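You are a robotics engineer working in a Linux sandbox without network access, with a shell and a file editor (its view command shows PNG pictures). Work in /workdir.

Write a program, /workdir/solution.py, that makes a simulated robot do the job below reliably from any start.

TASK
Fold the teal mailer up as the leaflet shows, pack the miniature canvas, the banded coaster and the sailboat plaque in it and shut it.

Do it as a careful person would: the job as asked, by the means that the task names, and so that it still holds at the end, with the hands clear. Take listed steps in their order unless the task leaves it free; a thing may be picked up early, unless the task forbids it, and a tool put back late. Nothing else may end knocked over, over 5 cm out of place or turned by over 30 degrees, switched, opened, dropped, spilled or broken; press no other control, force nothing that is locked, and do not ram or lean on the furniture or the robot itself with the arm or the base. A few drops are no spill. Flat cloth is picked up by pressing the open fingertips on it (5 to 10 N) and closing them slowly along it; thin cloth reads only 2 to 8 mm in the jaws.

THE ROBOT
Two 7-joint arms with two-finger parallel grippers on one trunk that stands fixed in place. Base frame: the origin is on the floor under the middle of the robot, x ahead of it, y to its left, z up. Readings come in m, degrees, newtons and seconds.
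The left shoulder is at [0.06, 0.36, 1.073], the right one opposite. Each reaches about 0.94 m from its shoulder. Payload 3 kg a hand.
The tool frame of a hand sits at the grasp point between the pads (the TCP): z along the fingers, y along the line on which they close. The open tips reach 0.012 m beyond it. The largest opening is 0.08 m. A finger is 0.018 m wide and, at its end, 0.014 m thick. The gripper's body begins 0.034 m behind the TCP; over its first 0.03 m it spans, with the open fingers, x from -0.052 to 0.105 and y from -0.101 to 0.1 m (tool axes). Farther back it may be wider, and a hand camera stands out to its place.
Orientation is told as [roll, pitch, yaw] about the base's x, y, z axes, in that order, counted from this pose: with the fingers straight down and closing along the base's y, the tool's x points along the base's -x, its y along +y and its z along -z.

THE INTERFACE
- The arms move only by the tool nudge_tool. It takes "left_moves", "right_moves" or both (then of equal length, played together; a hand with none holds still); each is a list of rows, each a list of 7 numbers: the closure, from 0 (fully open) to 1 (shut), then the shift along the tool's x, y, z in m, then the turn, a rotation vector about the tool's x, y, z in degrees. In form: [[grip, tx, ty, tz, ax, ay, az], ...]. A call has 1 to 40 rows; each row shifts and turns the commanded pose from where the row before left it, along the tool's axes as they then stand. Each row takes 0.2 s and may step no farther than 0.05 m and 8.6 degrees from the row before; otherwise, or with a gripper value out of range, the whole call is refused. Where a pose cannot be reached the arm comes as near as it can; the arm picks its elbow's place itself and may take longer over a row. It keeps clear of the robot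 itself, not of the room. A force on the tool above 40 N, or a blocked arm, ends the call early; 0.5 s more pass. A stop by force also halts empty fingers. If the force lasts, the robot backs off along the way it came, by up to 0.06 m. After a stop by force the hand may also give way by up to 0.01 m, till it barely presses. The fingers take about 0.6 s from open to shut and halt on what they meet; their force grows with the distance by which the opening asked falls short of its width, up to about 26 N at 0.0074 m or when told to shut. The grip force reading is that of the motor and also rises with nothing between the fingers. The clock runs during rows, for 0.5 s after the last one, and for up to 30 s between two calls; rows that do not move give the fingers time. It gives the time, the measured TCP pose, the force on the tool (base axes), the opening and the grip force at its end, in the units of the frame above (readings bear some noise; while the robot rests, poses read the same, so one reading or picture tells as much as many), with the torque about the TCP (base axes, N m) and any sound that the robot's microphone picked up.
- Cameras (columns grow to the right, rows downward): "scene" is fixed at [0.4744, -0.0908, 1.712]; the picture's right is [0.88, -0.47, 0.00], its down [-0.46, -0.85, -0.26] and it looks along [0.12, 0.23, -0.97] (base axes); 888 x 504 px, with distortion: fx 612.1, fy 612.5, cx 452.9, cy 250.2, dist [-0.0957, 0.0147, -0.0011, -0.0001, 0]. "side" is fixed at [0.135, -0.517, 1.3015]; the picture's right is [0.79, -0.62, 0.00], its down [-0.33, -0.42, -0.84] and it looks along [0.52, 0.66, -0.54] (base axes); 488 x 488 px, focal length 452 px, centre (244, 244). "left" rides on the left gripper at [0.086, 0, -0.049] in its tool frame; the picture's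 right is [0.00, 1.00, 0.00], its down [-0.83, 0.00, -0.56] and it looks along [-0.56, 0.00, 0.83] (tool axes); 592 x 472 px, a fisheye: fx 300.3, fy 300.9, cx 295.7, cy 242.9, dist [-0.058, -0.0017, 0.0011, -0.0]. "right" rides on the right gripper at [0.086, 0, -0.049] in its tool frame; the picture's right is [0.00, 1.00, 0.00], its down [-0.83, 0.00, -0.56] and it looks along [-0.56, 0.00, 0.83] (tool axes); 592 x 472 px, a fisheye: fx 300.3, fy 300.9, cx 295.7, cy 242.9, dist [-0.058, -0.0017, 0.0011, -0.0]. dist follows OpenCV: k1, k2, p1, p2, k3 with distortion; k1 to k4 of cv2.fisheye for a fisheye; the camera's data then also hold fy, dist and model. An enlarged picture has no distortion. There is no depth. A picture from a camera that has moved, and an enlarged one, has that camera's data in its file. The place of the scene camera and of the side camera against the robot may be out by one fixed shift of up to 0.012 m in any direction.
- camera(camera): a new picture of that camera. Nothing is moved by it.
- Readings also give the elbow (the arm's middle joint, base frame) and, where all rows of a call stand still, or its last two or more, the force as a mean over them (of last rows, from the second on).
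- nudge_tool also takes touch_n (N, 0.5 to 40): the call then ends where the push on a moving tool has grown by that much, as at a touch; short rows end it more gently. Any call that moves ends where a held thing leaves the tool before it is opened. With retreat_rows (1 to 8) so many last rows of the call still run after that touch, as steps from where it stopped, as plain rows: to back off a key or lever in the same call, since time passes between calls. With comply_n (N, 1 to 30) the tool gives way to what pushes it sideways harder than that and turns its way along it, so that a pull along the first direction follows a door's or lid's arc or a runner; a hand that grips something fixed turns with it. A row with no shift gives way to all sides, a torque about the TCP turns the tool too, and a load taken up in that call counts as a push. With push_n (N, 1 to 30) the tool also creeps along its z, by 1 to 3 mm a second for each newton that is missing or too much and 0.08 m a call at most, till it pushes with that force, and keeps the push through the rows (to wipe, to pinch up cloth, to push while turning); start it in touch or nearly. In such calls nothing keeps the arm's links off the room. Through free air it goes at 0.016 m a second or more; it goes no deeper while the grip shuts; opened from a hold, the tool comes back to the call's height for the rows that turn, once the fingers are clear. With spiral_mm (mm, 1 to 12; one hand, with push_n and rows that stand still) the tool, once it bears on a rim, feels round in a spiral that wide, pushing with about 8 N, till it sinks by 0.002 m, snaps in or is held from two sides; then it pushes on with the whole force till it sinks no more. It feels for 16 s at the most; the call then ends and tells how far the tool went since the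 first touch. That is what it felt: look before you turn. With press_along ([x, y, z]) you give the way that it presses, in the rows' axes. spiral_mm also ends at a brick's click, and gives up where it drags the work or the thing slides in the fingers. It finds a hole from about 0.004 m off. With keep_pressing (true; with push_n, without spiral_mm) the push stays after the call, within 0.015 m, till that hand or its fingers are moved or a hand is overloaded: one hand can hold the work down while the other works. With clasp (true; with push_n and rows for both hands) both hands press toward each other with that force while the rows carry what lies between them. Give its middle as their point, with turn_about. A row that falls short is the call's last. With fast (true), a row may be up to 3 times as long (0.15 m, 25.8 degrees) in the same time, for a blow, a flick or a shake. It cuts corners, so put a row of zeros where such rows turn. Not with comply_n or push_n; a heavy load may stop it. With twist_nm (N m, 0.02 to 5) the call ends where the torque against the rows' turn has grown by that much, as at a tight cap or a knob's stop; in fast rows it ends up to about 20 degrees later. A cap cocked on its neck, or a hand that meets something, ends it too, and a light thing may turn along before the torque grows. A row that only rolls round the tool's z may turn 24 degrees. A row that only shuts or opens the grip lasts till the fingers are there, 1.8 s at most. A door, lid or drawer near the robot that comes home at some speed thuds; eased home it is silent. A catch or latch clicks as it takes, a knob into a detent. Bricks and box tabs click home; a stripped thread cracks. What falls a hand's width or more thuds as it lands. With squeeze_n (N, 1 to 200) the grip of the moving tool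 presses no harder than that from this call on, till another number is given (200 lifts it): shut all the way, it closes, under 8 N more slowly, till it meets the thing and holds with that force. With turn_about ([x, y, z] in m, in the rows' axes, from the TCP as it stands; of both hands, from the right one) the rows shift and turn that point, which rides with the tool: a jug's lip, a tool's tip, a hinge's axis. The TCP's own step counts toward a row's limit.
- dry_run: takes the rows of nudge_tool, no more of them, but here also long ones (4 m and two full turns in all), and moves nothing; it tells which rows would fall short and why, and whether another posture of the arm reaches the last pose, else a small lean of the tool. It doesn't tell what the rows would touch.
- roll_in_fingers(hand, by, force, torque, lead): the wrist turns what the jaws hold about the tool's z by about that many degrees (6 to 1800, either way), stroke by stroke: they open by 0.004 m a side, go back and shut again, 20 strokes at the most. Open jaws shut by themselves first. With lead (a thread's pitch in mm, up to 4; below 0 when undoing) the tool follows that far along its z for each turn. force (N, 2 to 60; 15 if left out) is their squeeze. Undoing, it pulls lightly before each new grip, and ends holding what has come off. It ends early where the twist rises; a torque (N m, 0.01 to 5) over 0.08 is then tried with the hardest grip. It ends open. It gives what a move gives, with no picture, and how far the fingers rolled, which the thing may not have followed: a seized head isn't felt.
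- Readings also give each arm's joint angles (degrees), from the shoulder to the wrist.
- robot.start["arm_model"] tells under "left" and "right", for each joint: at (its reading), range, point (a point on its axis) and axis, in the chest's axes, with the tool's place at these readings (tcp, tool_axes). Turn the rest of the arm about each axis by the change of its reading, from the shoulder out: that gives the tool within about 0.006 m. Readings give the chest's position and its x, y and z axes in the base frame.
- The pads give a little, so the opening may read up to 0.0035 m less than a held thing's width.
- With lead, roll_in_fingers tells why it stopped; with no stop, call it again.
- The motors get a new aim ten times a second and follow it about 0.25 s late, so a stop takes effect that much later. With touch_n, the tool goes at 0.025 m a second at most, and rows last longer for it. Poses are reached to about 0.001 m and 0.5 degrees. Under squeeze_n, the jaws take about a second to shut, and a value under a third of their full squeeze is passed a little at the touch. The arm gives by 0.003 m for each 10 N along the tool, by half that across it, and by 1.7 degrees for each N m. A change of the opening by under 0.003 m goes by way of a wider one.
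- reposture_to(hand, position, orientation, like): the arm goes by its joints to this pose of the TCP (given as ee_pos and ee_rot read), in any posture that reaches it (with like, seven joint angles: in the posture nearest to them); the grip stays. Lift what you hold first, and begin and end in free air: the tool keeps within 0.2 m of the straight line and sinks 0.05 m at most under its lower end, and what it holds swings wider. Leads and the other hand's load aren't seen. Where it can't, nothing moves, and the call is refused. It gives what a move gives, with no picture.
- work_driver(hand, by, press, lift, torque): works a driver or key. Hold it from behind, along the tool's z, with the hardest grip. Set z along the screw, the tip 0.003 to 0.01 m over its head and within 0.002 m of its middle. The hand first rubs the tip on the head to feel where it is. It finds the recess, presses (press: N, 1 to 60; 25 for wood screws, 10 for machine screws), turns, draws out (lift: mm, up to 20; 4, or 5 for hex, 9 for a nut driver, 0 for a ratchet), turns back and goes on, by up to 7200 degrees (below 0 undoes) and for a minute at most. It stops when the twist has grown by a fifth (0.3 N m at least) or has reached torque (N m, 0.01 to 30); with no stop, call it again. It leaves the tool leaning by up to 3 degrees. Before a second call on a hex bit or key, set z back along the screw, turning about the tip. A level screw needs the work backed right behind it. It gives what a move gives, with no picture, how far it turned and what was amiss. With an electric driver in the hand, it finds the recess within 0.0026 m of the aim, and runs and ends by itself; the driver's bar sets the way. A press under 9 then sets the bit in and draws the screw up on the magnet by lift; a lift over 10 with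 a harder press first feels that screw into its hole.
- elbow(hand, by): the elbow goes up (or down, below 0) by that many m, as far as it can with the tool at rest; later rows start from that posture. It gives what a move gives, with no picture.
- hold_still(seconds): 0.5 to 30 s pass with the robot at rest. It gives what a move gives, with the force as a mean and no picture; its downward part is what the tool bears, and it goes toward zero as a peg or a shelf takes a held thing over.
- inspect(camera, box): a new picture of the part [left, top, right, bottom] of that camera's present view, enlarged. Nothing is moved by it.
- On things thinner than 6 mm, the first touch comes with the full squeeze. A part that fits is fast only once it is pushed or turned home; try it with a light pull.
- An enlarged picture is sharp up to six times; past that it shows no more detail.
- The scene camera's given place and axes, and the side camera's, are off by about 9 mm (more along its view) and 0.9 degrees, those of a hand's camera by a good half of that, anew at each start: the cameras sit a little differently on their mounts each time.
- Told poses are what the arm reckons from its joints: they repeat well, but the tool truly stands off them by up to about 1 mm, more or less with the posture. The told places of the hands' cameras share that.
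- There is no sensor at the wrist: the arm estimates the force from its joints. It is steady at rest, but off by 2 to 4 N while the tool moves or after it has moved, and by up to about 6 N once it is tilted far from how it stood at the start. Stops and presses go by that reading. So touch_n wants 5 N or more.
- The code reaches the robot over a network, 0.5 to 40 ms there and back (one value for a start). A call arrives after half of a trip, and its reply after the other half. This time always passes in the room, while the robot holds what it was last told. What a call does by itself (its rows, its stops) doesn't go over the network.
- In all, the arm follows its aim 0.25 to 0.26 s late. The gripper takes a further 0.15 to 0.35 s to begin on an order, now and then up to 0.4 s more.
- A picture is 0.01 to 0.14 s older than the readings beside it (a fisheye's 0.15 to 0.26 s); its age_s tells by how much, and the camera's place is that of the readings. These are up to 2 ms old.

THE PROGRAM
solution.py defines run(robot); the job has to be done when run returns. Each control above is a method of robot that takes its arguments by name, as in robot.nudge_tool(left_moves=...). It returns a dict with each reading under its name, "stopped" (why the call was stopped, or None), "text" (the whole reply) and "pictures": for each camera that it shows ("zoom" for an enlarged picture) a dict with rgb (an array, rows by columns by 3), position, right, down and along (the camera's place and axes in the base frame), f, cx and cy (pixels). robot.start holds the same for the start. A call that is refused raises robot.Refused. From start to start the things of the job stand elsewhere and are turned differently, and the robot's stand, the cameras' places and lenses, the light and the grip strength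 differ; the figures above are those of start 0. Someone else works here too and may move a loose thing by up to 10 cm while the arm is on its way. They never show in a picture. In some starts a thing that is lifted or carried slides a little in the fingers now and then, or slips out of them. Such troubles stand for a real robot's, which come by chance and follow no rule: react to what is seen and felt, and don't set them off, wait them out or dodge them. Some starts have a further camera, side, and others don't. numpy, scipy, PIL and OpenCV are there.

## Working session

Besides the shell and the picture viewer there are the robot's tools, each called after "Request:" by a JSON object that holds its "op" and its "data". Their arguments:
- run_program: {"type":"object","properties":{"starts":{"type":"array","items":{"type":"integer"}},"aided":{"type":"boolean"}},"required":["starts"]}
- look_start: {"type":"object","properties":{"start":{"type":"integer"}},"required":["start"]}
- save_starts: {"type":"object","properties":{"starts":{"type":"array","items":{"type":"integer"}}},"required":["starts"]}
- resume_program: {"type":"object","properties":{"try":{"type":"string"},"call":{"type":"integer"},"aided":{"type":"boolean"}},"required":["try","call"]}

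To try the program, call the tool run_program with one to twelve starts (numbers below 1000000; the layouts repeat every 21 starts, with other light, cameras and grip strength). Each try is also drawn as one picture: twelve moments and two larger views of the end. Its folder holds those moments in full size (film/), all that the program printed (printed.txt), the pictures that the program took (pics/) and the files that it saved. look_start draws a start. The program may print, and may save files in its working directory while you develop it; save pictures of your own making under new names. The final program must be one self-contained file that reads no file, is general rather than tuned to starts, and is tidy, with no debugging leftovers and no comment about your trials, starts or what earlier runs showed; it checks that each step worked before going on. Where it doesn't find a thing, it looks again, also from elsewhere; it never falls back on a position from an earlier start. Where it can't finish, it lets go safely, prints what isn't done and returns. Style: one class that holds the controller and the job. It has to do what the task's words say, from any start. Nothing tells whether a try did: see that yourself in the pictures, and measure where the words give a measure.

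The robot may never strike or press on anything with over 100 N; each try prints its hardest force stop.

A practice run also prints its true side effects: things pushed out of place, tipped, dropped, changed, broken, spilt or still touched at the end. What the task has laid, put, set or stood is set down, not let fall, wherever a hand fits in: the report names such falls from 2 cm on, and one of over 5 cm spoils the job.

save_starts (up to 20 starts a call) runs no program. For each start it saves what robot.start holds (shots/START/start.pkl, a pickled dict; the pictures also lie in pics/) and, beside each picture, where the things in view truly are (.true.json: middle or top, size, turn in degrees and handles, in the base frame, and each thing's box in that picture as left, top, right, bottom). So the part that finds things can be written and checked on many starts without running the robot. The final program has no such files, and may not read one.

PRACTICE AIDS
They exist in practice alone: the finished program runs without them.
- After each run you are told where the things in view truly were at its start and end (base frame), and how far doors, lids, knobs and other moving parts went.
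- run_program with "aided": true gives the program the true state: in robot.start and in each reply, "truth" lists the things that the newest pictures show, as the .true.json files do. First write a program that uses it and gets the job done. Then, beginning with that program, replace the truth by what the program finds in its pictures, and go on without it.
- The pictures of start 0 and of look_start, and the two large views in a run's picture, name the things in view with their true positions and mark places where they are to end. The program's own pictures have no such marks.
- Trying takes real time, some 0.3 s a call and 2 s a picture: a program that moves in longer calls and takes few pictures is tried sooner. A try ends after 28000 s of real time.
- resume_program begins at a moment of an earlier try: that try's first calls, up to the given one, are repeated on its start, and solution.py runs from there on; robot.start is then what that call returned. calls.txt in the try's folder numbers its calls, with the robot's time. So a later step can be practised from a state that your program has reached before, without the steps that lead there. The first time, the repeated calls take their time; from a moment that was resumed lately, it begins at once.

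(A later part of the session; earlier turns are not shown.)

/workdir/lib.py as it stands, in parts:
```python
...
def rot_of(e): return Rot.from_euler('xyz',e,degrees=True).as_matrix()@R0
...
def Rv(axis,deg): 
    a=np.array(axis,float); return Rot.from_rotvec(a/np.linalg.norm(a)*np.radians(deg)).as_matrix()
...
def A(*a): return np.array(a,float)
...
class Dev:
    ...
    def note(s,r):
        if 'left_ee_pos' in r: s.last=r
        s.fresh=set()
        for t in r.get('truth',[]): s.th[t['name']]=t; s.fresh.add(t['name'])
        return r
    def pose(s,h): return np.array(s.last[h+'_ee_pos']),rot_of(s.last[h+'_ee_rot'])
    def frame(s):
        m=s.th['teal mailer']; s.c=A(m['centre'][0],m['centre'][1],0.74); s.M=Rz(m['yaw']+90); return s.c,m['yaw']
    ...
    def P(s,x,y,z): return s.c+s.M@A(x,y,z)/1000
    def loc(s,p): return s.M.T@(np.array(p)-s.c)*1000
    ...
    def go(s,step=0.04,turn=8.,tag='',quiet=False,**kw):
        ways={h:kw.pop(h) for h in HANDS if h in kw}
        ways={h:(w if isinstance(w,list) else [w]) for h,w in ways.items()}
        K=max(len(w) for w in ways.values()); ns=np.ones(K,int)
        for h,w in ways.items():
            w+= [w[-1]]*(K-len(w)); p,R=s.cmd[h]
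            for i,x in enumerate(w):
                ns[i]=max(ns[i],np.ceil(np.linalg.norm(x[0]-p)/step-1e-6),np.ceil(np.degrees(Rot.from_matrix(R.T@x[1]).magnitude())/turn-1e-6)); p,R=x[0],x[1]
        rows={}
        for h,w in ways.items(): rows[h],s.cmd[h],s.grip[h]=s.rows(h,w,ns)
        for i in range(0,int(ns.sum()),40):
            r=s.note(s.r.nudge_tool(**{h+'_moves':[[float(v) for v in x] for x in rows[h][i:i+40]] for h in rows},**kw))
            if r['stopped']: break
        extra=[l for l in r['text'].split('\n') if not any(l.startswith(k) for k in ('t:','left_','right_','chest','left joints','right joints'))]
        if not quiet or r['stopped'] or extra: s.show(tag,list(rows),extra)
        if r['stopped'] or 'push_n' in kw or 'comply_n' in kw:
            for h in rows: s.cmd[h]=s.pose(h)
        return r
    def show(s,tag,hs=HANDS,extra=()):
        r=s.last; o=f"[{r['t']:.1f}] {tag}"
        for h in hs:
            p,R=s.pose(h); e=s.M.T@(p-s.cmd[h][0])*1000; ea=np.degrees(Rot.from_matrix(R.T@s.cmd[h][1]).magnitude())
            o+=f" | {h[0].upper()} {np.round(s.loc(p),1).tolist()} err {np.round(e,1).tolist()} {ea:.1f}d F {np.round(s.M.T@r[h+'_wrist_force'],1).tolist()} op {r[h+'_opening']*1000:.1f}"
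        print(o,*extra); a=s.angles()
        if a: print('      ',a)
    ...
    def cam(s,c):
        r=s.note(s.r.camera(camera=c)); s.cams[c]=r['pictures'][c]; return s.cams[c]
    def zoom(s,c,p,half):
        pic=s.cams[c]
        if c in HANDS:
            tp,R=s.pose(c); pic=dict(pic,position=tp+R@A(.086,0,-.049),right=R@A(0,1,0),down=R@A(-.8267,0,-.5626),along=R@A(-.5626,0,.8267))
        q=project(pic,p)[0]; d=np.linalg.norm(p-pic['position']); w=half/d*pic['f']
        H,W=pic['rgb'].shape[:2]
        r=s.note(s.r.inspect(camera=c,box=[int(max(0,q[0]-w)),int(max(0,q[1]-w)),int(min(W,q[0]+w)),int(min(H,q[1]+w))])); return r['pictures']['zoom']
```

Request:
{"op": "run_program", "data": {"starts": [8], "aided": true}}

```text
start 8: the program ran to its end; ended at 20 s after 17 calls; force stops 1, the hardest at 40 N; side effects: mailer is still touched; picture: runs/007_start8/film.png
truly, at the start (base frame, m): teal mailer middle [0.504, 0.18, 0.741], turned -89.0 degrees; miniature canvas middle [0.714, -0.089, 0.748], turned -118.0 degrees; teal mailer inside top [0.508, 0.181, 0.743], turned -89.0 degrees; banded coaster middle [0.514, -0.156, 0.748], turned 57.0 degrees; sailboat plaque middle [0.439, -0.141, 0.749], turned -77.0 degrees; teal mailer left back ear middle [0.586, 0.297, 0.741], turned to 0.0 degrees (shut 90.0, open 0.0); teal mailer left lid wing middle [0.672, 0.286, 0.741], turned to 0.0 degrees (shut 90.0, open 0.0); teal mailer back wall middle [0.589, 0.182, 0.741], turned to -0.0 degrees (shut 90.0, open 0.0); teal mailer left outer wall middle [0.502, 0.303, 0.741], turned to -0.0 degrees (shut 90.0, open 0.0); teal mailer lid middle [0.673, 0.183, 0.741], turned to -0.0 degrees (shut 90.0, open 0.0); teal mailer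 left wall top middle [0.501, 0.335, 0.741], turned to 0.0 degrees (shut 90.0, open 0.0); teal mailer left inner wall middle [0.501, 0.367, 0.741], turned to 0.0 degrees (shut 90.0, open 0.0); holed disc middle [0.635, 0.459, 0.75], turned -90.0 degrees; teal mailer tuck flap middle [0.753, 0.184, 0.741], turned to -0.0 degrees (shut 90.0, open 0.0); teal mailer right inner wall middle [0.507, -0.006, 0.741], turned to 0.0 degrees (shut 90.0, open 0.0); teal mailer left front ear middle [0.418, 0.294, 0.741], turned to -0.0 degrees (shut 90.0, open 0.0)
truly, at the end (base frame, m): teal mailer middle [0.505, 0.195, 0.741], turned -90.0 degrees; miniature canvas middle [0.714, -0.089, 0.748], turned -118.0 degrees; teal mailer inside top [0.509, 0.195, 0.743], turned -90.0 degrees; banded coaster middle [0.514, -0.156, 0.748], turned 57.0 degrees; sailboat plaque middle [0.439, -0.141, 0.749], turned -77.0 degrees; teal mailer left outer wall middle [0.506, 0.317, 0.742], turned to 0.0 degrees (shut 90.0, open 0.0); teal mailer front wall middle [0.42, 0.195, 0.742], turned to 0.0 degrees (shut 90.0, open 0.0); teal mailer back wall middle [0.591, 0.195, 0.741], turned to 0.0 degrees (shut 90.0, open 0.0); teal mailer right inner wall middle [0.505, 0.008, 0.742], turned to -0.0 degrees (shut 90.0, open 0.0); teal mailer left front ear middle [0.421, 0.31, 0.742], turned to 0.0 degrees (shut 90.0, open 0.0); teal mailer left back ear middle [0.59, 0.31, 0.742], turned to 0.0 degrees (shut 90.0, open 0.0); teal mailer left wall top middle [0.506, 0.35, 0.742], turned to -0.0 degrees (shut 90.0, open 0.0); teal mailer right wall top middle [0.505, 0.04, 0.742], turned to -0.0 degrees (shut 90.0, open 0.0); teal mailer left inner wall middle [0.506, 0.381, 0.742], turned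 to -0.0 degrees (shut 90.0, open 0.0); teal mailer right outer wall middle [0.505, 0.072, 0.742], turned to 0.1 degrees (shut 90.0, open 0.0); teal mailer right front ear middle [0.421, 0.08, 0.742], turned to 0.0 degrees (shut 90.0, open 0.0)
truly, parts that move: teal mailer left back ear turns from 90 (shut) to 0 (open) degrees: 0 at the start, 0 to 0 on the way, 0 at the end; teal mailer left lid wing turns from 90 (shut) to 0 (open) degrees: 0 at the start, 0 to 0 on the way, 0 at the end; teal mailer back wall turns from 90 (shut) to 0 (open) degrees: -0 at the start, -0 to -0 on the way, 0 at the end; teal mailer left outer wall turns from 90 (shut) to 0 (open) degrees: -0 at the start, -0 to -0 on the way, 0 at the end; teal mailer lid turns from 90 (shut) to 0 (open) degrees: -0 at the start, -0 to -0 on the way, -0 at the end; teal mailer left wall top turns from 90 (shut) to 0 (open) degrees: 0 at the start, 0 to 0 on the way, -0 at the end; teal mailer left inner wall turns from 90 (shut) to 0 (open) degrees: 0 at the start, 0 to 0 on the way, -0 at the end; teal mailer tuck flap turns from 90 (shut) to 0 (open) degrees: -0 at the start, -0 to -0 on the way, -0 at the end
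tilt 0
[6.6] table | R [0.1, -236.1, 12.2] err [0.1, -0.1, 7.2] 0.2d F [1.3, 1.3, 2.2] op 0.0 stops so far: 1, the hardest at 40 N stopped in row 5 (right hand): the force on the tool changed by as much as was asked; the commanded pose now lies on the row's line, as far along as the tool got
       | M [-1.0, 0.0, 1.0] yaw -89.0 tilt 0
[6.6] both | L [0.1, 54.1, 18.0] err [0.0, 0.0, -0.1] 0.0d F [-1.6, -0.8, 0.1] op 0.0 | R [0.1, -236.1, 12.2] err [0.0, 0.0, 0.0] 0.0d F [1.3, 1.3, 2.2] op 0.0
       | M [-1.0, 0.0, 1.0] yaw -89.0 tilt 0
[7.3] up | R [-0.0, -236.3, 13.7] err [-0.0, -0.3, -0.1] 0.2d F [1.2, 1.6, 0.8] op 0.0 stops so far: 1, the hardest at 40 N
       | M [-1.0, 0.0, 1.0] yaw -89.0 tilt 0
[8.1] up | R [-0.2, -229.4, 12.8] err [-0.2, 0.6, 0.0] 0.2d F [-0.4, -1.8, 1.0] op 0.0 stops so far: 1, the hardest at 40 N
       | M [-1.0, 0.0, 1.0] yaw -89.0 tilt 0
[10.6] edge | R [-0.7, -209.7, 12.6] err [-0.7, 0.3, -0.2] 0.3d F [0.8, -3.1, 1.8] op 0.0 stops so far: 1, the hardest at 40 N
       | M [1.0, 13.0, 1.0] yaw -90.0 tilt 0
[11.3] push | R [-0.1, -208.3, 13.0] err [-0.1, -0.1, 0.2] 0.3d F [0.4, -0.6, 1.0] op 0.0 stops so far: 1, the hardest at 40 N
       | M [1.0, 15.0, 2.0] yaw -90.0 tilt 0
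[11.3] both | L [0.1, 54.1, 18.0] err [0.0, 0.0, -0.1] 0.0d F [0.7, -0.8, 0.7] op 0.0 | R [-0.1, -208.3, 13.0] err [-0.1, -0.1, 0.2] 0.3d F [0.4, -0.6, 1.0] op 0.0
       | M [1.0, 15.0, 2.0] yaw -90.0 tilt 0
[12.3] arc5 | R [0.2, -208.0, 22.2] err [0.2, -0.2, 0.2] 0.3d F [0.4, -0.4, -0.6] op 0.0 stops so far: 1, the hardest at 40 N
       | M [1.0, 15.0, 1.0] yaw -90.0 tilt 0
[13.2] arc10 | R [-0.5, -206.8, 31.0] err [-0.5, -0.2, -0.2] 0.3d F [0.2, 0.7, -0.8] op 0.0 stops so far: 1, the hardest at 40 N
       | M [1.0, 15.0, 1.0] yaw -90.0 tilt 0
[14.6] arc20 | R [-0.1, -201.6, 49.7] err [-0.1, 0.2, 0.7] 0.2d F [1.4, 1.1, -1.1] op 0.0 stops so far: 1, the hardest at 40 N
       | M [1.0, 15.0, 1.0] yaw -90.0 tilt 0
[15.9] arc30 | R [0.0, -193.9, 66.1] err [0.0, 0.1, 0.3] 0.2d F [-0.1, -0.9, -0.4] op 0.0 stops so far: 1, the hardest at 40 N
       | M [1.0, 15.0, 1.0] yaw -90.0 tilt 0
[16.8] release | R [0.0, -249.5, 66.1] err [0.0, 0.5, 0.3] 0.4d F [2.7, 2.8, 0.6] op 0.0 stops so far: 1, the hardest at 40 N
       | M [1.0, 15.0, 1.0] yaw -90.0 tilt 0
[20.4] wait | L [0.0, 54.1, 18.0] err [-0.1, 0.0, -0.1] 0.0d F [0.9, -0.8, 0.5] op 0.0 | R [0.0, -249.5, 65.8] err [0.0, 0.5, 0.0] 0.2d F [2.2, 1.5, 1.1] op 0.0
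       | M [1.0, 15.0, 1.0] yaw -90.0 tilt 0
```

```bash
cd /workdir; head -3 runs/007_start8/printed.txt
```

```text
[5.1] press | L [0.1, 54.1, 18.1] err [0.1, -0.9, -0.4] 0.2d F [-2.0, -2.4, 1.5] op 5.3 stops so far: 1, the hardest at 40 N stopped in row 2 (left hand): the force on the tool passed its limit at 40 N (the readings are from after the stop); the commanded pose is now the measured one
       | M [0.0, 0.0, 1.0] yaw -89.0 tilt 0
[6.6] table | R [0.1, -236.1, 12.2] err [0.1, -0.1, 7.2] 0.2d F [1.3, 1.3, 2.2] op 0.0 stops so far: 1, the hardest at 40 N stopped in row 5 (right hand): the force on the tool changed by as much as was asked; the commanded pose now lies on the row's line, as far along as the tool got
```

```bash
cd /workdir; sed -i "s/'left joints','right joints'))\]/'left joints','right joints','stops so far'))]/; s/print(o,\*extra); a=s.angles()/print(o,*[e[:110] for e in extra],s.angles()); a=''/" lib.py; cat > solution.py <<'E'
import sys; sys.path.insert(0,'/workdir')
from lib import *
def run(robot):
    d=Dev(robot); d.frame()
    RL=d.M@Rv([1,0,0],-20)@rot_of([0,0,-90]); RR=d.M@rot_of([0,0,90])
    d.go(left=(d.P(0,55,40),RL,1),right=(d.P(0,-236,40),RR,1),tag='over',quiet=1)
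    d.go(left=(d.P(0,55,12),RL),right=(d.P(0,-236,18),RR),step=0.008,tag='hold',quiet=1)
    d.show('both')
    d.go(right=(d.P(0,-236,16),RR),quiet=1)
    d.show('after right only')
    d.go(left=[d.cmd['left']]*6,push_n=16,keep_pressing=True,tag='press')
    d.cam('side')
    d.go(right=(d.P(0,-236,5),RR),touch_n=5,step=0.002,tag='table')
    d.show('both')
    z=d.loc(d.pose('right')[0])[2]+0.6
    d.go(right=(d.P(0,-236,z+1),RR),tag='up',quiet=1)
    d.go(right=(d.P(0,-230,z),RR),tag='up',quiet=1)
    d.go(right=(d.P(0,-215,z),RR),touch_n=5,step=0.002,tag='edge')
    y=d.loc(d.pose('right')[0])[1]
    d.go(right=(d.P(0,y+1.5,z),RR),tag='push',quiet=1)
    d.show('both')
    r=-y-9-93.3-1.5
    for a in (5,10,20,30):
        d.go(right=(d.P(0,-93.3-9-r*np.cos(np.radians(a)),z+r*np.sin(np.radians(a))),RR),step=0.005,tag=f'arc{a}')
    d.zoom('side',d.P(0,-150,20),0.15)
    p=d.loc(d.cmd['right'][0])
    d.go(right=(d.P(0,-250,p[2]),RR),tag='release')
    d.note(robot.hold_still(seconds=3)); d.show('wait')
E
```

```text
(no output)
```

Request:
{"op": "run_program", "data": {"starts": [8], "aided": true}}

```text
start 8: the program ran to its end; ended at 22 s after 17 calls; force stops 1, the hardest at 40 N; side effects: mailer is still touched; picture: runs/008_start8/film.png
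truly, at the start (base frame, m): teal mailer middle [0.504, 0.18, 0.741], turned -89.0 degrees; miniature canvas middle [0.714, -0.089, 0.748], turned -118.0 degrees; teal mailer inside top [0.508, 0.181, 0.743], turned -89.0 degrees; banded coaster middle [0.514, -0.156, 0.748], turned 57.0 degrees; sailboat plaque middle [0.439, -0.141, 0.749], turned -77.0 degrees; teal mailer left back ear middle [0.586, 0.297, 0.741], turned to 0.0 degrees (shut 90.0, open 0.0); teal mailer left lid wing middle [0.672, 0.286, 0.741], turned to 0.0 degrees (shut 90.0, open 0.0); teal mailer back wall middle [0.589, 0.182, 0.741], turned to -0.0 degrees (shut 90.0, open 0.0); teal mailer left outer wall middle [0.502, 0.303, 0.741], turned to -0.0 degrees (shut 90.0, open 0.0); teal mailer lid middle [0.673, 0.183, 0.741], turned to -0.0 degrees (shut 90.0, open 0.0); teal mailer left wall top middle [0.501, 0.335, 0.741], turned to 0.0 degrees (shut 90.0, open 0.0); teal mailer left inner wall middle [0.501, 0.367, 0.741], turned to 0.0 degrees (shut 90.0, open 0.0); holed disc middle [0.635, 0.459, 0.75], turned -90.0 degrees; teal mailer tuck flap middle [0.753, 0.184, 0.741], turned to -0.0 degrees (shut 90.0, open 0.0); teal mailer right inner wall middle [0.507, -0.006, 0.741], turned to 0.0 degrees (shut 90.0, open 0.0); teal mailer left front ear middle [0.418, 0.294, 0.741], turned to -0.0 degrees (shut 90.0, open 0.0)
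truly, at the end (base frame, m): teal mailer middle [0.507, 0.18, 0.741], turned -89.0 degrees; miniature canvas middle [0.714, -0.089, 0.748], turned -118.0 degrees; teal mailer inside top [0.511, 0.18, 0.743], turned -89.0 degrees; banded coaster middle [0.514, -0.156, 0.748], turned 57.0 degrees; sailboat plaque middle [0.439, -0.141, 0.749], turned -77.0 degrees; teal mailer left outer wall middle [0.505, 0.302, 0.741], turned to 0.0 degrees (shut 90.0, open 0.0); teal mailer right inner wall middle [0.509, -0.007, 0.742], turned to 0.3 degrees (shut 90.0, open 0.0); teal mailer front wall middle [0.421, 0.179, 0.742], turned to 0.0 degrees (shut 90.0, open 0.0); teal mailer left wall top middle [0.504, 0.335, 0.742], turned to -0.0 degrees (shut 90.0, open 0.0); teal mailer back wall middle [0.592, 0.181, 0.741], turned to 0.0 degrees (shut 90.0, open 0.0); teal mailer left front ear middle [0.421, 0.294, 0.742], turned to 0.0 degrees (shut 90.0, open 0.0); teal mailer left back ear middle [0.589, 0.296, 0.742], turned to 0.0 degrees (shut 90.0, open 0.0); teal mailer right wall top middle [0.509, 0.025, 0.742], turned to 0.1 degrees (shut 90.0, open 0.0); teal mailer left inner wall middle [0.504, 0.367, 0.742], turned to -0.0 degrees (shut 90.0, open 0.0); teal mailer right outer wall middle [0.508, 0.057, 0.742], turned to 0.3 degrees (shut 90.0, open 0.0); teal mailer right front ear middle [0.424, 0.064, 0.742], turned to -0.0 degrees (shut 90.0, open 0.0)
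truly, parts that move: teal mailer left back ear turns from 90 (shut) to 0 (open) degrees: 0 at the start, 0 to 0 on the way, 0 at the end; teal mailer left lid wing turns from 90 (shut) to 0 (open) degrees: 0 at the start, 0 to 0 on the way, 0 at the end; teal mailer back wall turns from 90 (shut) to 0 (open) degrees: -0 at the start, -0 to -0 on the way, 0 at the end; teal mailer left outer wall turns from 90 (shut) to 0 (open) degrees: -0 at the start, -0 to -0 on the way, 0 at the end; teal mailer lid turns from 90 (shut) to 0 (open) degrees: -0 at the start, -0 to -0 on the way, -0 at the end; teal mailer left wall top turns from 90 (shut) to 0 (open) degrees: 0 at the start, 0 to 0 on the way, -0 at the end; teal mailer left inner wall turns from 90 (shut) to 0 (open) degrees: 0 at the start, 0 to 0 on the way, -0 at the end; teal mailer tuck flap turns from 90 (shut) to 0 (open) degrees: -0 at the start, -0 to -0 on the way, -0 at the end
rr [-0.0, 0.7, 5.0] 0.2d F [1.1, 0.8, 0.8] op 0.0 stopped in row 4 (left hand): the force on the tool passed its limit at 40 N (the readings are from after the  | M [0.0, 0.0, 2.0] yaw -89.0 tilt 0
[4.6] both | L [0.8, 54.9, 17.9] err [0.0, 0.0, 0.0] 0.0d F [0.1, -0.2, 0.1] op 2.8 | R [-0.0, -235.3, 23.0] err [0.0, 0.0, 0.0] 0.0d F [1.1, 0.8, 0.8] op 0.0 | M [0.0, 0.0, 2.0] yaw -89.0 tilt 0
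[5.3] after right only | L [0.6, 54.8, 18.1] err [-0.2, -0.1, 0.2] 0.0d F [-1.2, -0.5, 1.5] op 0.0 | R [-0.3, -236.7, 15.6] err [-0.3, -0.7, -0.4] 0.2d F [0.2, 0.2, 3.3] op 0.0 | M [2.0, -0.0, 2.0] yaw -89.0 tilt 0
[7.1] press | L [1.0, 54.4, 17.5] err [0.3, -0.5, -0.4] 0.3d F [-7.0, 4.5, 16.1] op 0.0 | M [2.0, -0.0, 1.0] yaw -89.0 tilt 0
[8.5] table | R [-0.4, -236.8, 12.5] err [-0.4, -0.8, 7.5] 0.2d F [0.2, 0.1, 2.7] op 0.0 stopped in row 4 (right hand): the force on the tool changed by as much as was asked; the commanded pose now l | M [2.0, -0.0, 1.0] yaw -89.0 tilt 0
[8.5] both | L [0.8, 54.2, 17.6] err [-0.2, -0.2, 0.1] 0.0d F [-6.8, 4.4, 15.7] op 0.0 | R [-0.4, -236.8, 12.5] err [0.0, 0.0, 0.0] 0.0d F [0.2, 0.1, 2.7] op 0.0 | M [2.0, -0.0, 1.0] yaw -89.0 tilt 0
[11.8] edge | R [-0.2, -222.9, 12.7] err [-0.2, -7.9, -0.4] 0.3d F [-1.0, -1.3, 2.5] op 0.0 stopped in row 6 (right hand): the force on the tool changed by as much as was asked; the commanded pose now l | M [2.0, -0.0, 1.0] yaw -89.0 tilt 0
[12.5] both | L [1.0, 54.1, 17.6] err [-0.0, -0.3, 0.1] 0.1d F [-6.1, 4.0, 17.6] op 0.0 | R [0.7, -222.8, 12.6] err [0.7, -1.4, -0.5] 0.2d F [2.2, -5.2, 2.1] op 0.0 | M [3.0, -0.0, 1.0] yaw -89.0 tilt 0
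[13.6] arc5 | R [0.7, -222.4, 22.9] err [0.7, -1.5, -0.6] 0.3d F [0.9, -2.7, -0.7] op 0.0 Ro=3 Rt=2 Ri=2 | M [3.0, -0.0, 1.0] yaw -89.0 tilt 0
[14.7] arc10 | R [0.7, -220.8, 33.8] err [0.7, -1.2, 0.0] 0.1d F [1.2, -3.2, -1.6] op 0.0 Ro=5 Rt=5 Ri=4 | M [3.0, -0.0, 1.0] yaw -89.0 tilt 0
[16.3] arc20 | R [0.9, -214.3, 53.9] err [0.9, -0.1, 0.1] 0.2d F [0.8, -4.0, -0.8] op 0.0 Ro=11 Rt=9 Ri=8 | M [3.0, -0.0, 1.0] yaw -89.0 tilt 0
[17.8] arc30 | R [0.8, -204.8, 72.7] err [0.8, 0.6, 0.0] 0.3d F [1.5, -0.8, -0.7] op 0.0 | M [3.0, -0.0, 1.0] yaw -89.0 tilt 0
[18.8] release | R [0.5, -249.6, 73.3] err [0.5, 0.4, 0.6] 0.3d F [0.4, 0.5, 0.3] op 0.0 | M [3.0, -0.0, 1.0] yaw -89.0 tilt 0
[22.3] wait | L [1.1, 54.0, 17.6] err [0.1, -0.4, 0.1] 0.2d F [-2.7, 2.9, 16.4] op 0.0 | R [0.5, -249.4, 73.2] err [0.5, 0.6, 0.5] 0.3d F [1.5, 0.4, 2.7] op 0.0 | M [3.0, -0.0, 1.0] yaw -89.0 tilt 0
```

```bash
cd /workdir
cat >> lib.py <<'E'
def chain(q,L=(58,6.8,57.4)):
    a=np.radians(np.cumsum(q)); return float(np.dot(L,np.cos(a))),float(np.dot(L,np.sin(a)))
def hold(d,h,p,R,f=16):
    d.go(**{h:(p+A(0,0,0.003),R,1)},step=0.01,quiet=1)
    d.go(**{h:(p-A(0,0,0.004),R)},step=0.001,touch_n=6,quiet=1,tag='touch')
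    d.go(**{h:[d.cmd[h]]*6},push_n=f,keep_pressing=True,tag='press')
E
cat > solution.py <<'E'
import sys; sys.path.insert(0,'/workdir')
from lib import *
def run(robot):
    d=Dev(robot); d.frame()
    RL=d.M@Rv([1,0,0],-30)@rot_of([0,0,90]); RR=d.M@rot_of([0,0,90])
    RL=d.M@Rv([1,0,0],-15)@rot_of([0,0,-90])
    d.go(left=(d.P(0,70,40),RL,1),right=(d.P(0,-230,30),RR,1),tag='over',quiet=1)
    hold(d,'left',d.P(0,70,18),RL)
    d.cam('side')
    d.go(right=(d.P(0,-230,15),RR),step=0.005,quiet=1)
    d.go(right=(d.P(0,-228,12.8),RR),step=0.001,quiet=1)
    d.go(right=(d.P(0,-215,12.8),RR),touch_n=5,step=0.002,tag='edge')
    y=d.loc(d.pose('right')[0])[1]; z=12.8
    def pt(s):
        a,b=chain(A(1.2,1,0.9)*s); r=np.hypot(a,b); k=(r-2)/r
        return d.P(0,y+122.2-a*k,z+b*k),RR
    s0=0
    for s in (8,16,24,32,40):
        d.go(right=[pt(t) for t in np.linspace(s0,s,9)],step=0.005,tag=f'arc{s}'); s0=s
    d.zoom('side',d.P(0,-100,40),0.15)
    p=d.loc(d.cmd['right'][0])
    d.go(right=[(d.P(0,p[1]-20,p[2]+40),RR),(d.P(0,-250,150),RR)],tag='release',step=0.01)
    d.note(robot.hold_still(seconds=3)); d.show('wait',[])
    d.zoom('side',d.P(0,-100,40),0.15)
E
```

```text
(no output)
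```

Request:
{"op": "run_program", "data": {"starts": [8], "aided": true}}

```text
start 8: the program ran to its end; ended at 31 s after 17 calls; force stops 0; side effects: mailer is still touched; picture: runs/009_start8/film.png
truly, at the start (base frame, m): teal mailer middle [0.504, 0.18, 0.741], turned -89.0 degrees; miniature canvas middle [0.714, -0.089, 0.748], turned -118.0 degrees; teal mailer inside top [0.508, 0.181, 0.743], turned -89.0 degrees; banded coaster middle [0.514, -0.156, 0.748], turned 57.0 degrees; sailboat plaque middle [0.439, -0.141, 0.749], turned -77.0 degrees; teal mailer left back ear middle [0.586, 0.297, 0.741], turned to 0.0 degrees (shut 90.0, open 0.0); teal mailer left lid wing middle [0.672, 0.286, 0.741], turned to 0.0 degrees (shut 90.0, open 0.0); teal mailer back wall middle [0.589, 0.182, 0.741], turned to -0.0 degrees (shut 90.0, open 0.0); teal mailer left outer wall middle [0.502, 0.303, 0.741], turned to -0.0 degrees (shut 90.0, open 0.0); teal mailer lid middle [0.673, 0.183, 0.741], turned to -0.0 degrees (shut 90.0, open 0.0); teal mailer left wall top middle [0.501, 0.335, 0.741], turned to 0.0 degrees (shut 90.0, open 0.0); teal mailer left inner wall middle [0.501, 0.367, 0.741], turned to 0.0 degrees (shut 90.0, open 0.0); holed disc middle [0.635, 0.459, 0.75], turned -90.0 degrees; teal mailer tuck flap middle [0.753, 0.184, 0.741], turned to -0.0 degrees (shut 90.0, open 0.0); teal mailer right inner wall middle [0.507, -0.006, 0.741], turned to 0.0 degrees (shut 90.0, open 0.0); teal mailer left front ear middle [0.418, 0.294, 0.741], turned to -0.0 degrees (shut 90.0, open 0.0)
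truly, at the end (base frame, m): teal mailer middle [0.504, 0.18, 0.741], turned -89.0 degrees; miniature canvas middle [0.714, -0.089, 0.748], turned -118.0 degrees; teal mailer inside top [0.508, 0.18, 0.743], turned -89.0 degrees; banded coaster middle [0.514, -0.156, 0.748], turned 57.0 degrees; sailboat plaque middle [0.439, -0.141, 0.749], turned -77.0 degrees; teal mailer left outer wall middle [0.502, 0.303, 0.742], turned to 0.0 degrees (shut 90.0, open 0.0); teal mailer left wall top middle [0.502, 0.335, 0.742], turned to -0.0 degrees (shut 90.0, open 0.0); teal mailer left back ear middle [0.587, 0.296, 0.742], turned to 0.0 degrees (shut 90.0, open 0.0); teal mailer left front ear middle [0.418, 0.294, 0.742], turned to 0.0 degrees (shut 90.0, open 0.0); teal mailer front wall middle [0.419, 0.179, 0.742], turned to 0.0 degrees (shut 90.0, open 0.0); teal mailer back wall middle [0.59, 0.181, 0.741], turned to 0.0 degrees (shut 90.0, open 0.0); teal mailer left inner wall middle [0.501, 0.367, 0.742], turned to -0.0 degrees (shut 90.0, open 0.0); teal mailer right inner wall middle [0.507, -0.007, 0.743], turned to -0.1 degrees (shut 90.0, open 0.0); teal mailer left lid wing middle [0.673, 0.286, 0.741], turned to 0.0 degrees (shut 90.0, open 0.0); teal mailer right wall top middle [0.507, 0.025, 0.742], turned to -0.3 degrees (shut 90.0, open 0.0); teal mailer lid middle [0.674, 0.183, 0.742], turned to -0.0 degrees (shut 90.0, open 0.0)
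truly, parts that move: teal mailer left back ear turns from 90 (shut) to 0 (open) degrees: 0 at the start, 0 to 0 on the way, 0 at the end; teal mailer left lid wing turns from 90 (shut) to 0 (open) degrees: 0 at the start, 0 to 0 on the way, 0 at the end; teal mailer back wall turns from 90 (shut) to 0 (open) degrees: -0 at the start, -0 to -0 on the way, 0 at the end; teal mailer left outer wall turns from 90 (shut) to 0 (open) degrees: -0 at the start, -0 to -0 on the way, 0 at the end; teal mailer lid turns from 90 (shut) to 0 (open) degrees: -0 at the start, -0 to -0 on the way, -0 at the end; teal mailer left wall top turns from 90 (shut) to 0 (open) degrees: 0 at the start, 0 to 0 on the way, -0 at the end; teal mailer left inner wall turns from 90 (shut) to 0 (open) degrees: 0 at the start, 0 to 0 on the way, -0 at the end; teal mailer tuck flap turns from 90 (shut) to 0 (open) degrees: -0 at the start, -0 to -0 on the way, -0 at the end
[5.6] touch | L [0.0, 70.0, 17.7] err [0.0, 0.0, 3.7] 0.4d F [-2.6, -0.8, 1.5] op 0.0 stopped in row 6 (left hand): the force on the tool changed by as much as was asked; the commanded pose now li | M [0.0, 0.0, 1.0] yaw -89.0 tilt 0
[7.3] press | L [0.2, 69.7, 17.4] err [0.2, -0.3, -0.3] 0.4d F [-6.4, 2.4, 13.3] op 0.0 | M [0.0, 0.0, 1.0] yaw -89.0 tilt 0
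[11.2] edge | R [0.0, -222.6, 13.8] err [0.0, -7.6, 1.0] 0.3d F [0.2, -1.7, 1.0] op 0.0 stopped in row 5 (right hand): the force on the tool changed by as much as was asked; the commanded pose now l | M [0.0, 0.0, 1.0] yaw -89.0 tilt 0
[13.5] arc8 | R [0.3, -215.6, 48.6] err [0.3, -1.3, 0.6] 0.4d F [0.8, -3.5, -0.1] op 0.0 Ro=7 Rt=11 Ri=10 | M [0.0, 0.0, 1.0] yaw -89.0 tilt 0
[15.8] arc16 | R [0.6, -195.9, 78.9] err [0.6, 0.4, 0.5] 0.4d F [0.1, -0.8, 0.0] op 0.0 Ro=1 | M [0.0, 0.0, 1.0] yaw -89.0 tilt 0
[18.2] arc24 | R [0.2, -169.0, 99.6] err [0.2, 0.5, -0.3] 0.4d F [1.1, -1.1, -0.3] op 0.0 Ro=1 | M [0.0, 0.0, 1.0] yaw -89.0 tilt 0
[20.5] arc32 | R [0.1, -138.0, 110.0] err [0.1, 0.2, -0.0] 0.4d F [-0.0, -2.3, 0.4] op 0.0 Ro=1 | M [0.0, 0.0, 1.0] yaw -89.0 tilt 0
[22.8] arc40 | R [-0.1, -107.0, 108.5] err [-0.1, 0.2, 0.2] 0.3d F [0.3, -0.5, 1.2] op 0.0 Ro=1 | M [0.0, 0.0, 1.0] yaw -89.0 tilt 0
[27.0] release | R [0.9, -249.2, 150.3] err [0.9, 0.8, 0.3] 0.3d F [0.0, 0.5, 0.3] op 0.0 | M [0.0, 0.0, 1.0] yaw -89.0 tilt 0
[30.5] wait | M [0.0, 0.0, 1.0] yaw -89.0 tilt 0
```

```bash
cd /workdir; cat >> lib.py <<'E'
def at(d,xyz,R,c=(0,0,12.4)):
    """TCP pose that puts tool point c (mm) at mailer point xyz"""
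    return d.P(*xyz)-R@A(*c)/1000,R
E
cat > solution.py <<'E'
import sys; sys.path.insert(0,'/workdir')
from lib import *
def run(robot):
    d=Dev(robot); d.frame()
    RR=d.M@Rv([1,0,0],20)@rot_of([0,0,90])
    RL=lambda t: d.M@Rv([1,0,0],-t)@rot_of([0,0,90])
    C=(8,0,10.4)
    d.go(left=(d.P(0,230,60),RL(0),1),right=(d.P(0,-70,40),RR,1),tag='over',quiet=1)
    hold(d,'right',d.P(0,-70,18),RR)
    d.cam('scene')
    d.go(left=(d.P(0,230,16),RL(0)),step=0.01,quiet=1)
    d.go(left=(d.P(0,228,12.0),RL(0)),step=0.001)
    d.go(left=(d.P(0,215,12.0),RL(0)),touch_n=5,step=0.002,tag='edge')
    y=d.loc(d.pose('left')[0])[1]-8
    def pt(s):
        a,b=chain(A(1.0,1,0.95)*s); r=np.hypot(a,b); k=(r-2)/r
        return at(d,(0,y-122.2+a*k,1.6+b*k),RL(min(35,s*5)),C)
    s0=0
    for s in (8,16,24,32,40,46):
        d.go(left=[pt(t) for t in np.linspace(s0,s,9)[1:]],step=0.006,tag=f'arc{s}'); s0=s
    d.zoom('side',d.P(0,100,40),0.15)
    p=d.loc(d.cmd['left'][0])
    d.go(left=[(d.P(0,p[1]+20,p[2]+40),RL(35)),(d.P(0,220,150),RL(35))],tag='release',step=0.01)
    d.cam('scene')
    d.note(robot.hold_still(seconds=3)); d.show('wait',[])
E
```

```text
(no output)
```

Request:
{"op": "run_program", "data": {"starts": [8], "aided": true}}

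```text
start 8: the program ran to its end; ended at 32 s after 18 calls; force stops 0; side effects: mailer is still touched; picture: runs/010_start8/film.png
truly, at the start (base frame, m): teal mailer middle [0.504, 0.18, 0.741], turned -89.0 degrees; miniature canvas middle [0.714, -0.089, 0.748], turned -118.0 degrees; teal mailer inside top [0.508, 0.181, 0.743], turned -89.0 degrees; banded coaster middle [0.514, -0.156, 0.748], turned 57.0 degrees; sailboat plaque middle [0.439, -0.141, 0.749], turned -77.0 degrees; teal mailer left back ear middle [0.586, 0.297, 0.741], turned to 0.0 degrees (shut 90.0, open 0.0); teal mailer left lid wing middle [0.672, 0.286, 0.741], turned to 0.0 degrees (shut 90.0, open 0.0); teal mailer back wall middle [0.589, 0.182, 0.741], turned to -0.0 degrees (shut 90.0, open 0.0); teal mailer left outer wall middle [0.502, 0.303, 0.741], turned to -0.0 degrees (shut 90.0, open 0.0); teal mailer lid middle [0.673, 0.183, 0.741], turned to -0.0 degrees (shut 90.0, open 0.0); teal mailer left wall top middle [0.501, 0.335, 0.741], turned to 0.0 degrees (shut 90.0, open 0.0); teal mailer left inner wall middle [0.501, 0.367, 0.741], turned to 0.0 degrees (shut 90.0, open 0.0); holed disc middle [0.635, 0.459, 0.75], turned -90.0 degrees; teal mailer tuck flap middle [0.753, 0.184, 0.741], turned to -0.0 degrees (shut 90.0, open 0.0); teal mailer right inner wall middle [0.507, -0.006, 0.741], turned to 0.0 degrees (shut 90.0, open 0.0); teal mailer left front ear middle [0.418, 0.294, 0.741], turned to -0.0 degrees (shut 90.0, open 0.0)
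truly, at the end (base frame, m): teal mailer middle [0.505, 0.183, 0.741], turned -89.0 degrees; miniature canvas middle [0.714, -0.089, 0.748], turned -118.0 degrees; teal mailer inside top [0.509, 0.183, 0.743], turned -89.0 degrees; banded coaster middle [0.514, -0.156, 0.748], turned 57.0 degrees; sailboat plaque middle [0.439, -0.141, 0.749], turned -77.0 degrees; teal mailer right outer wall middle [0.507, 0.06, 0.742], turned to 0.1 degrees (shut 90.0, open 0.0); teal mailer right wall top middle [0.507, 0.028, 0.742], turned to -0.0 degrees (shut 90.0, open 0.0); teal mailer right back ear middle [0.591, 0.069, 0.742], turned to 0.0 degrees (shut 90.0, open 0.0); teal mailer right front ear middle [0.422, 0.066, 0.742], turned to 0.0 degrees (shut 90.0, open 0.0); teal mailer back wall middle [0.59, 0.184, 0.741], turned to 0.0 degrees (shut 90.0, open 0.0); teal mailer front wall middle [0.42, 0.181, 0.742], turned to 0.0 degrees (shut 90.0, open 0.0); teal mailer right inner wall middle [0.508, -0.004, 0.742], turned to -0.0 degrees (shut 90.0, open 0.0); top knob middle [0.47, 0.464, 0.76], turned -90.0 degrees; teal mailer left inner wall middle [0.502, 0.369, 0.744], turned to -1.5 degrees (shut 90.0, open 0.0); teal mailer left wall top middle [0.502, 0.337, 0.742], turned to 5.5 degrees (shut 90.0, open 0.0); teal mailer right lid wing middle [0.677, 0.082, 0.741], turned to 0.0 degrees (shut 90.0, open 0.0)
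truly, parts that move: teal mailer left back ear turns from 90 (shut) to 0 (open) degrees: 0 at the start, 0 to 0 on the way, 0 at the end; teal mailer left lid wing turns from 90 (shut) to 0 (open) degrees: 0 at the start, 0 to 0 on the way, 0 at the end; teal mailer back wall turns from 90 (shut) to 0 (open) degrees: -0 at the start, -0 to -0 on the way, 0 at the end; teal mailer left outer wall turns from 90 (shut) to 0 (open) degrees: -0 at the start, -0 to 13.1 on the way, 0 at the end; teal mailer lid turns from 90 (shut) to 0 (open) degrees: -0 at the start, -0 to -0 on the way, -0 at the end; teal mailer left wall top turns from 90 (shut) to 0 (open) degrees: 0 at the start, 0 to 23 on the way, 5.5 at the end; teal mailer left inner wall turns from 90 (shut) to 0 (open) degrees: 0 at the start, -1.6 to 14.7 on the way, -1.5 at the end; teal mailer tuck flap turns from 90 (shut) to 0 (open) degrees: -0 at the start, -0 to -0 on the way, -0 at the end
[5.9] touch | R [0.5, -70.5, 17.5] err [0.5, -0.5, 3.5] 0.2d F [-0.5, -0.2, 1.9] op 0.0 stopped in row 7 (right hand): the force on the tool changed by as much as was asked; the commanded pose now l | M [0.0, 1.0, 2.0] yaw -89.0 tilt 0
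[7.7] press | R [1.4, -67.8, 17.0] err [0.9, 2.7, -0.5] 0.2d F [-2.1, -5.6, 14.5] op 0.0 | M [0.0, 2.0, 1.0] yaw -89.0 tilt 0
[10.8]  | L [-0.8, 228.1, 12.8] err [-0.8, 0.1, 0.8] 0.2d F [0.8, -0.4, 0.7] op 0.0 | M [0.0, 2.0, 1.0] yaw -89.0 tilt 0
[12.0] edge | L [-0.8, 225.9, 12.8] err [-0.8, 10.9, 0.8] 0.1d F [0.6, 0.6, 0.3] op 0.0 stopped in row 4 (left hand): the force on the tool changed by as much as was asked; the commanded pose now li | M [0.0, 2.0, 1.0] yaw -89.0 tilt 0
[14.2] arc8 | L [1.2, 224.3, 38.9] err [1.2, 1.4, 1.0] 0.2d F [2.4, 4.6, 0.0] op 0.0 Lo=5 Lt=11 Li=11 | M [1.0, 2.0, 1.0] yaw -89.0 tilt 0
[16.3] arc16 | L [1.2, 206.8, 67.6] err [1.2, -0.3, 1.4] 0.2d F [-1.4, 1.6, 0.0] op 0.0 Lo=13 Lt=23 Li=15 | M [1.0, 2.0, 1.0] yaw -89.0 tilt 0
[18.4] arc24 | L [0.3, 183.0, 86.8] err [0.3, -0.3, -0.1] 0.1d F [-0.0, -0.3, -0.8] op 0.0 Lt=6 Li=-2 | M [1.0, 2.0, 1.0] yaw -89.0 tilt 0
[20.7] arc32 | L [0.1, 155.0, 97.9] err [0.1, -0.1, 0.1] 0.1d F [0.2, -0.2, 0.3] op 0.0 Lt=6 Li=-2 | M [1.0, 2.0, 1.0] yaw -89.0 tilt 0
[22.8] arc40 | L [0.6, 126.5, 98.6] err [0.6, -0.0, 0.4] 0.1d F [-1.1, 0.3, 0.0] op 0.0 Lt=6 Li=-2 | M [1.0, 2.0, 1.0] yaw -89.0 tilt 0
[25.0] arc46 | L [0.6, 107.4, 92.0] err [0.6, 0.1, -0.1] 0.1d F [-0.5, -1.4, -0.8] op 0.0 Lt=6 Li=-2 | M [1.0, 2.0, 1.0] yaw -89.0 tilt 0
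[28.5] release | L [-0.2, 220.3, 149.5] err [-0.2, 0.3, -0.5] 0.1d F [0.5, -2.7, 0.1] op 0.0 Lt=6 Li=-2 | M [1.0, 2.0, 1.0] yaw -89.0 tilt 0
[32.1] wait Lt=6 Li=-2 | M [1.0, 3.0, 1.0] yaw -89.0 tilt 0
```

```bash
cd /workdir; cat > solution.py <<'E'
import sys; sys.path.insert(0,'/workdir')
from lib import *
def run(robot):
    d=Dev(robot); d.frame()
    RR=d.M@Rv([1,0,0],20)@rot_of([0,0,90])
    RL=lambda t: d.M@Rv([1,0,0],-t)@rot_of([0,0,90])
    C=(8,0,10.4)
    d.go(left=(d.P(0,230,60),RL(0),1),right=(d.P(0,-70,40),RR,1),tag='over',quiet=1)
    hold(d,'right',d.P(0,-70,18),RR)
    d.cam('side')
    d.go(left=(d.P(0,230,16),RL(0)),step=0.01,quiet=1)
    d.go(left=(d.P(0,228,12.0),RL(0)),step=0.001,quiet=1)
    d.go(left=(d.P(0,215,12.0),RL(0)),touch_n=5,step=0.002,tag='edge')
    y=d.loc(d.pose('left')[0])[1]-8
    def pt(s):
        a,b=chain(A(1.0,1,0.95)*s); r=np.hypot(a,b); k=(r-2)/r
        return at(d,(0,y-122.2+a*k,1.6+b*k),RL(min(40,s*6)),C)
    d.go(left=[pt(t) for t in np.linspace(0,7,9)[1:]],step=0.006,tag=f'arc')
    for yy,zz,t in [(200,28,45),(185,30,45),(170,34,45),(150,40,45),(130,42,45),(110,45,40),(94,48,35)]:
        d.go(left=at(d,(0,yy,zz),RL(t),C),step=0.005,tag=f'push{yy}')
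        if yy in(170,94): d.zoom('side',d.P(0,150,50),0.15)
    d.go(left=at(d,(0,200,70),RL(40),C),step=0.01,tag='release')
    d.note(robot.hold_still(seconds=5)); d.show('wait',[])
    d.zoom('side',d.P(0,150,50),0.15)
E
```

```text
(no output)
```

Request:
{"op": "run_program", "data": {"starts": [8], "aided": true}}

```text
start 8: the program ran to its end; ended at 32 s after 21 calls; force stops 1, the hardest at 40 N; side effects: mailer is still touched; picture: runs/011_start8/film.png
truly, at the start (base frame, m): teal mailer middle [0.504, 0.18, 0.741], turned -89.0 degrees; miniature canvas middle [0.714, -0.089, 0.748], turned -118.0 degrees; teal mailer inside top [0.508, 0.181, 0.743], turned -89.0 degrees; banded coaster middle [0.514, -0.156, 0.748], turned 57.0 degrees; sailboat plaque middle [0.439, -0.141, 0.749], turned -77.0 degrees; teal mailer left back ear middle [0.586, 0.297, 0.741], turned to 0.0 degrees (shut 90.0, open 0.0); teal mailer left lid wing middle [0.672, 0.286, 0.741], turned to 0.0 degrees (shut 90.0, open 0.0); teal mailer back wall middle [0.589, 0.182, 0.741], turned to -0.0 degrees (shut 90.0, open 0.0); teal mailer left outer wall middle [0.502, 0.303, 0.741], turned to -0.0 degrees (shut 90.0, open 0.0); teal mailer lid middle [0.673, 0.183, 0.741], turned to -0.0 degrees (shut 90.0, open 0.0); teal mailer left wall top middle [0.501, 0.335, 0.741], turned to 0.0 degrees (shut 90.0, open 0.0); teal mailer left inner wall middle [0.501, 0.367, 0.741], turned to 0.0 degrees (shut 90.0, open 0.0); holed disc middle [0.635, 0.459, 0.75], turned -90.0 degrees; teal mailer tuck flap middle [0.753, 0.184, 0.741], turned to -0.0 degrees (shut 90.0, open 0.0); teal mailer right inner wall middle [0.507, -0.006, 0.741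], turned to 0.0 degrees (shut 90.0, open 0.0); teal mailer left front ear middle [0.418, 0.294, 0.741], turned to -0.0 degrees (shut 90.0, open 0.0)
truly, at the end (base frame, m): teal mailer middle [0.507, 0.174, 0.741], turned -89.0 degrees; miniature canvas middle [0.714, -0.089, 0.748], turned -118.0 degrees; teal mailer inside top [0.511, 0.174, 0.743], turned -89.0 degrees; banded coaster middle [0.514, -0.156, 0.748], turned 57.0 degrees; sailboat plaque middle [0.439, -0.141, 0.749], turned -77.0 degrees; teal mailer right outer wall middle [0.508, 0.052, 0.742], turned to 0.1 degrees (shut 90.0, open 0.0); teal mailer left inner wall middle [0.504, 0.361, 0.742], turned to 1.2 degrees (shut 90.0, open 0.0); teal mailer right wall top middle [0.509, 0.019, 0.742], turned to -0.1 degrees (shut 90.0, open 0.0); top knob middle [0.47, 0.464, 0.76], turned -90.0 degrees; teal mailer left wall top middle [0.505, 0.329, 0.742], turned to -0.9 degrees (shut 90.0, open 0.0); teal mailer right front ear middle [0.424, 0.058, 0.742], turned to 0.2 degrees (shut 90.0, open 0.0); teal mailer right back ear middle [0.592, 0.06, 0.742], turned to 0.1 degrees (shut 90.0, open 0.0); teal mailer front wall middle [0.422, 0.173, 0.742], turned to 0.3 degrees (shut 90.0, open 0.0); teal mailer back wall middle [0.592, 0.175, 0.741], turned to -0.0 degrees (shut 90.0, open 0.0); teal mailer left outer wall middle [0.505, 0.297, 0.742], turned to 0.2 degrees (shut 90.0, open 0.0); teal mailer right inner wall middle [0.509, -0.013, 0.742], turned to -0.0 degrees (shut 90.0, open 0.0)
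truly, parts that move: teal mailer left back ear turns from 90 (shut) to 0 (open) degrees: 0 at the start, 0 to 0.3 on the way, 0.3 at the end; teal mailer left lid wing turns from 90 (shut) to 0 (open) degrees: 0 at the start, 0 to 0 on the way, 0 at the end; teal mailer back wall turns from 90 (shut) to 0 (open) degrees: -0 at the start, -0 to -0 on the way, -0 at the end; teal mailer left outer wall turns from 90 (shut) to 0 (open) degrees: -0 at the start, -0.1 to 3.9 on the way, 0.2 at the end; teal mailer lid turns from 90 (shut) to 0 (open) degrees: -0 at the start, -0 to -0 on the way, -0 at the end; teal mailer left wall top turns from 90 (shut) to 0 (open) degrees: 0 at the start, -0.9 to 13.4 on the way, -0.9 at the end; teal mailer left inner wall turns from 90 (shut) to 0 (open) degrees: 0 at the start, 0 to 16.6 on the way, 1.2 at the end; teal mailer tuck flap turns from 90 (shut) to 0 (open) degrees: -0 at the start, -0 to -0 on the way, -0 at the end
[5.8] touch | R [0.5, -69.9, 17.3] err [0.5, 0.1, 3.3] 0.1d F [-0.1, -0.9, 1.9] op 0.0 stopped in row 7 (right hand): the force on the tool changed by as much as was asked; the commanded pose now l | M [0.0, 0.0, 1.0] yaw -89.0 tilt 0
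[7.6] press | R [1.1, -68.3, 17.2] err [0.6, 1.6, -0.1] 0.2d F [-2.5, -4.5, 15.8] op 0.0 | M [0.0, 2.0, 1.0] yaw -89.0 tilt 0
[12.0] edge | L [-0.9, 225.3, 13.1] err [-0.9, 10.3, 1.1] 0.4d F [0.8, 0.3, 0.5] op 0.0 stopped in row 4 (left hand): the force on the tool changed by as much as was asked; the commanded pose now li | M [0.0, 2.0, 1.0] yaw -89.0 tilt 0
[14.2] arc | L [1.3, 225.4, 33.7] err [1.3, 1.5, 0.8] 0.2d F [2.1, 3.3, -0.6] op 0.0 Lo=4 Lt=10 Li=10 | M [1.0, 1.0, 1.0] yaw -89.0 tilt 0
[15.3] push200 | L [2.4, 221.6, 33.8] err [2.4, 8.6, 4.1] 0.6d F [-1.4, 16.4, 7.5] op 0.0 Lt=13 Li=17 | M [2.0, -0.0, 1.0] yaw -89.0 tilt 0
[16.2] push185 | L [2.7, 216.4, 33.5] err [2.7, 18.4, 1.8] 0.6d F [-0.3, -1.5, -0.4] op 0.0 stopped in row 2 (right hand): the force on the tool passed its limit at 40 N (the readings are from after the Lt=-1 Li=1 | M [1.0, -7.0, 1.0] yaw -89.0 tilt 0
[18.2] push170 | L [-0.5, 183.4, 35.2] err [-0.5, 0.4, -0.5] 0.3d F [0.7, -1.2, -0.7] op 0.0 Lt=-1 Li=1 | M [2.0, -7.0, 1.0] yaw -89.0 tilt 0
[19.7] push150 | L [-0.8, 163.5, 41.1] err [-0.8, 0.5, -0.6] 0.3d F [-0.8, -1.8, 0.7] op 0.0 Lt=-1 Li=1 | M [2.0, -7.0, 2.0] yaw -89.0 tilt 0
[21.3] push130 | L [-0.8, 143.8, 42.9] err [-0.8, 0.8, -0.8] 0.3d F [0.5, -1.3, 2.1] op 0.0 Lt=-1 Li=1 | M [2.0, -7.0, 2.0] yaw -89.0 tilt 0
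[22.8] push110 | L [-0.1, 123.8, 47.4] err [-0.1, 1.0, -0.4] 0.2d F [-1.0, -0.1, -0.1] op 0.0 Lt=-1 Li=1 | M [2.0, -6.0, 1.0] yaw -89.0 tilt 0
[24.1] push94 | L [-0.1, 107.4, 51.9] err [-0.1, 0.9, -0.0] 0.1d F [0.0, 0.0, 0.3] op 0.0 Lt=-1 Li=1 | M [2.0, -6.0, 2.0] yaw -89.0 tilt 0
[26.9] release | L [0.0, 213.9, 73.1] err [0.0, 1.1, 0.3] 0.3d F [1.6, -1.9, 0.3] op 0.0 Lt=-1 Li=1 | M [3.0, -6.0, 1.0] yaw -89.0 tilt 0
[32.4] wait Lt=-1 Li=1 | M [3.0, -6.0, 1.0] yaw -89.0 tilt 0
```

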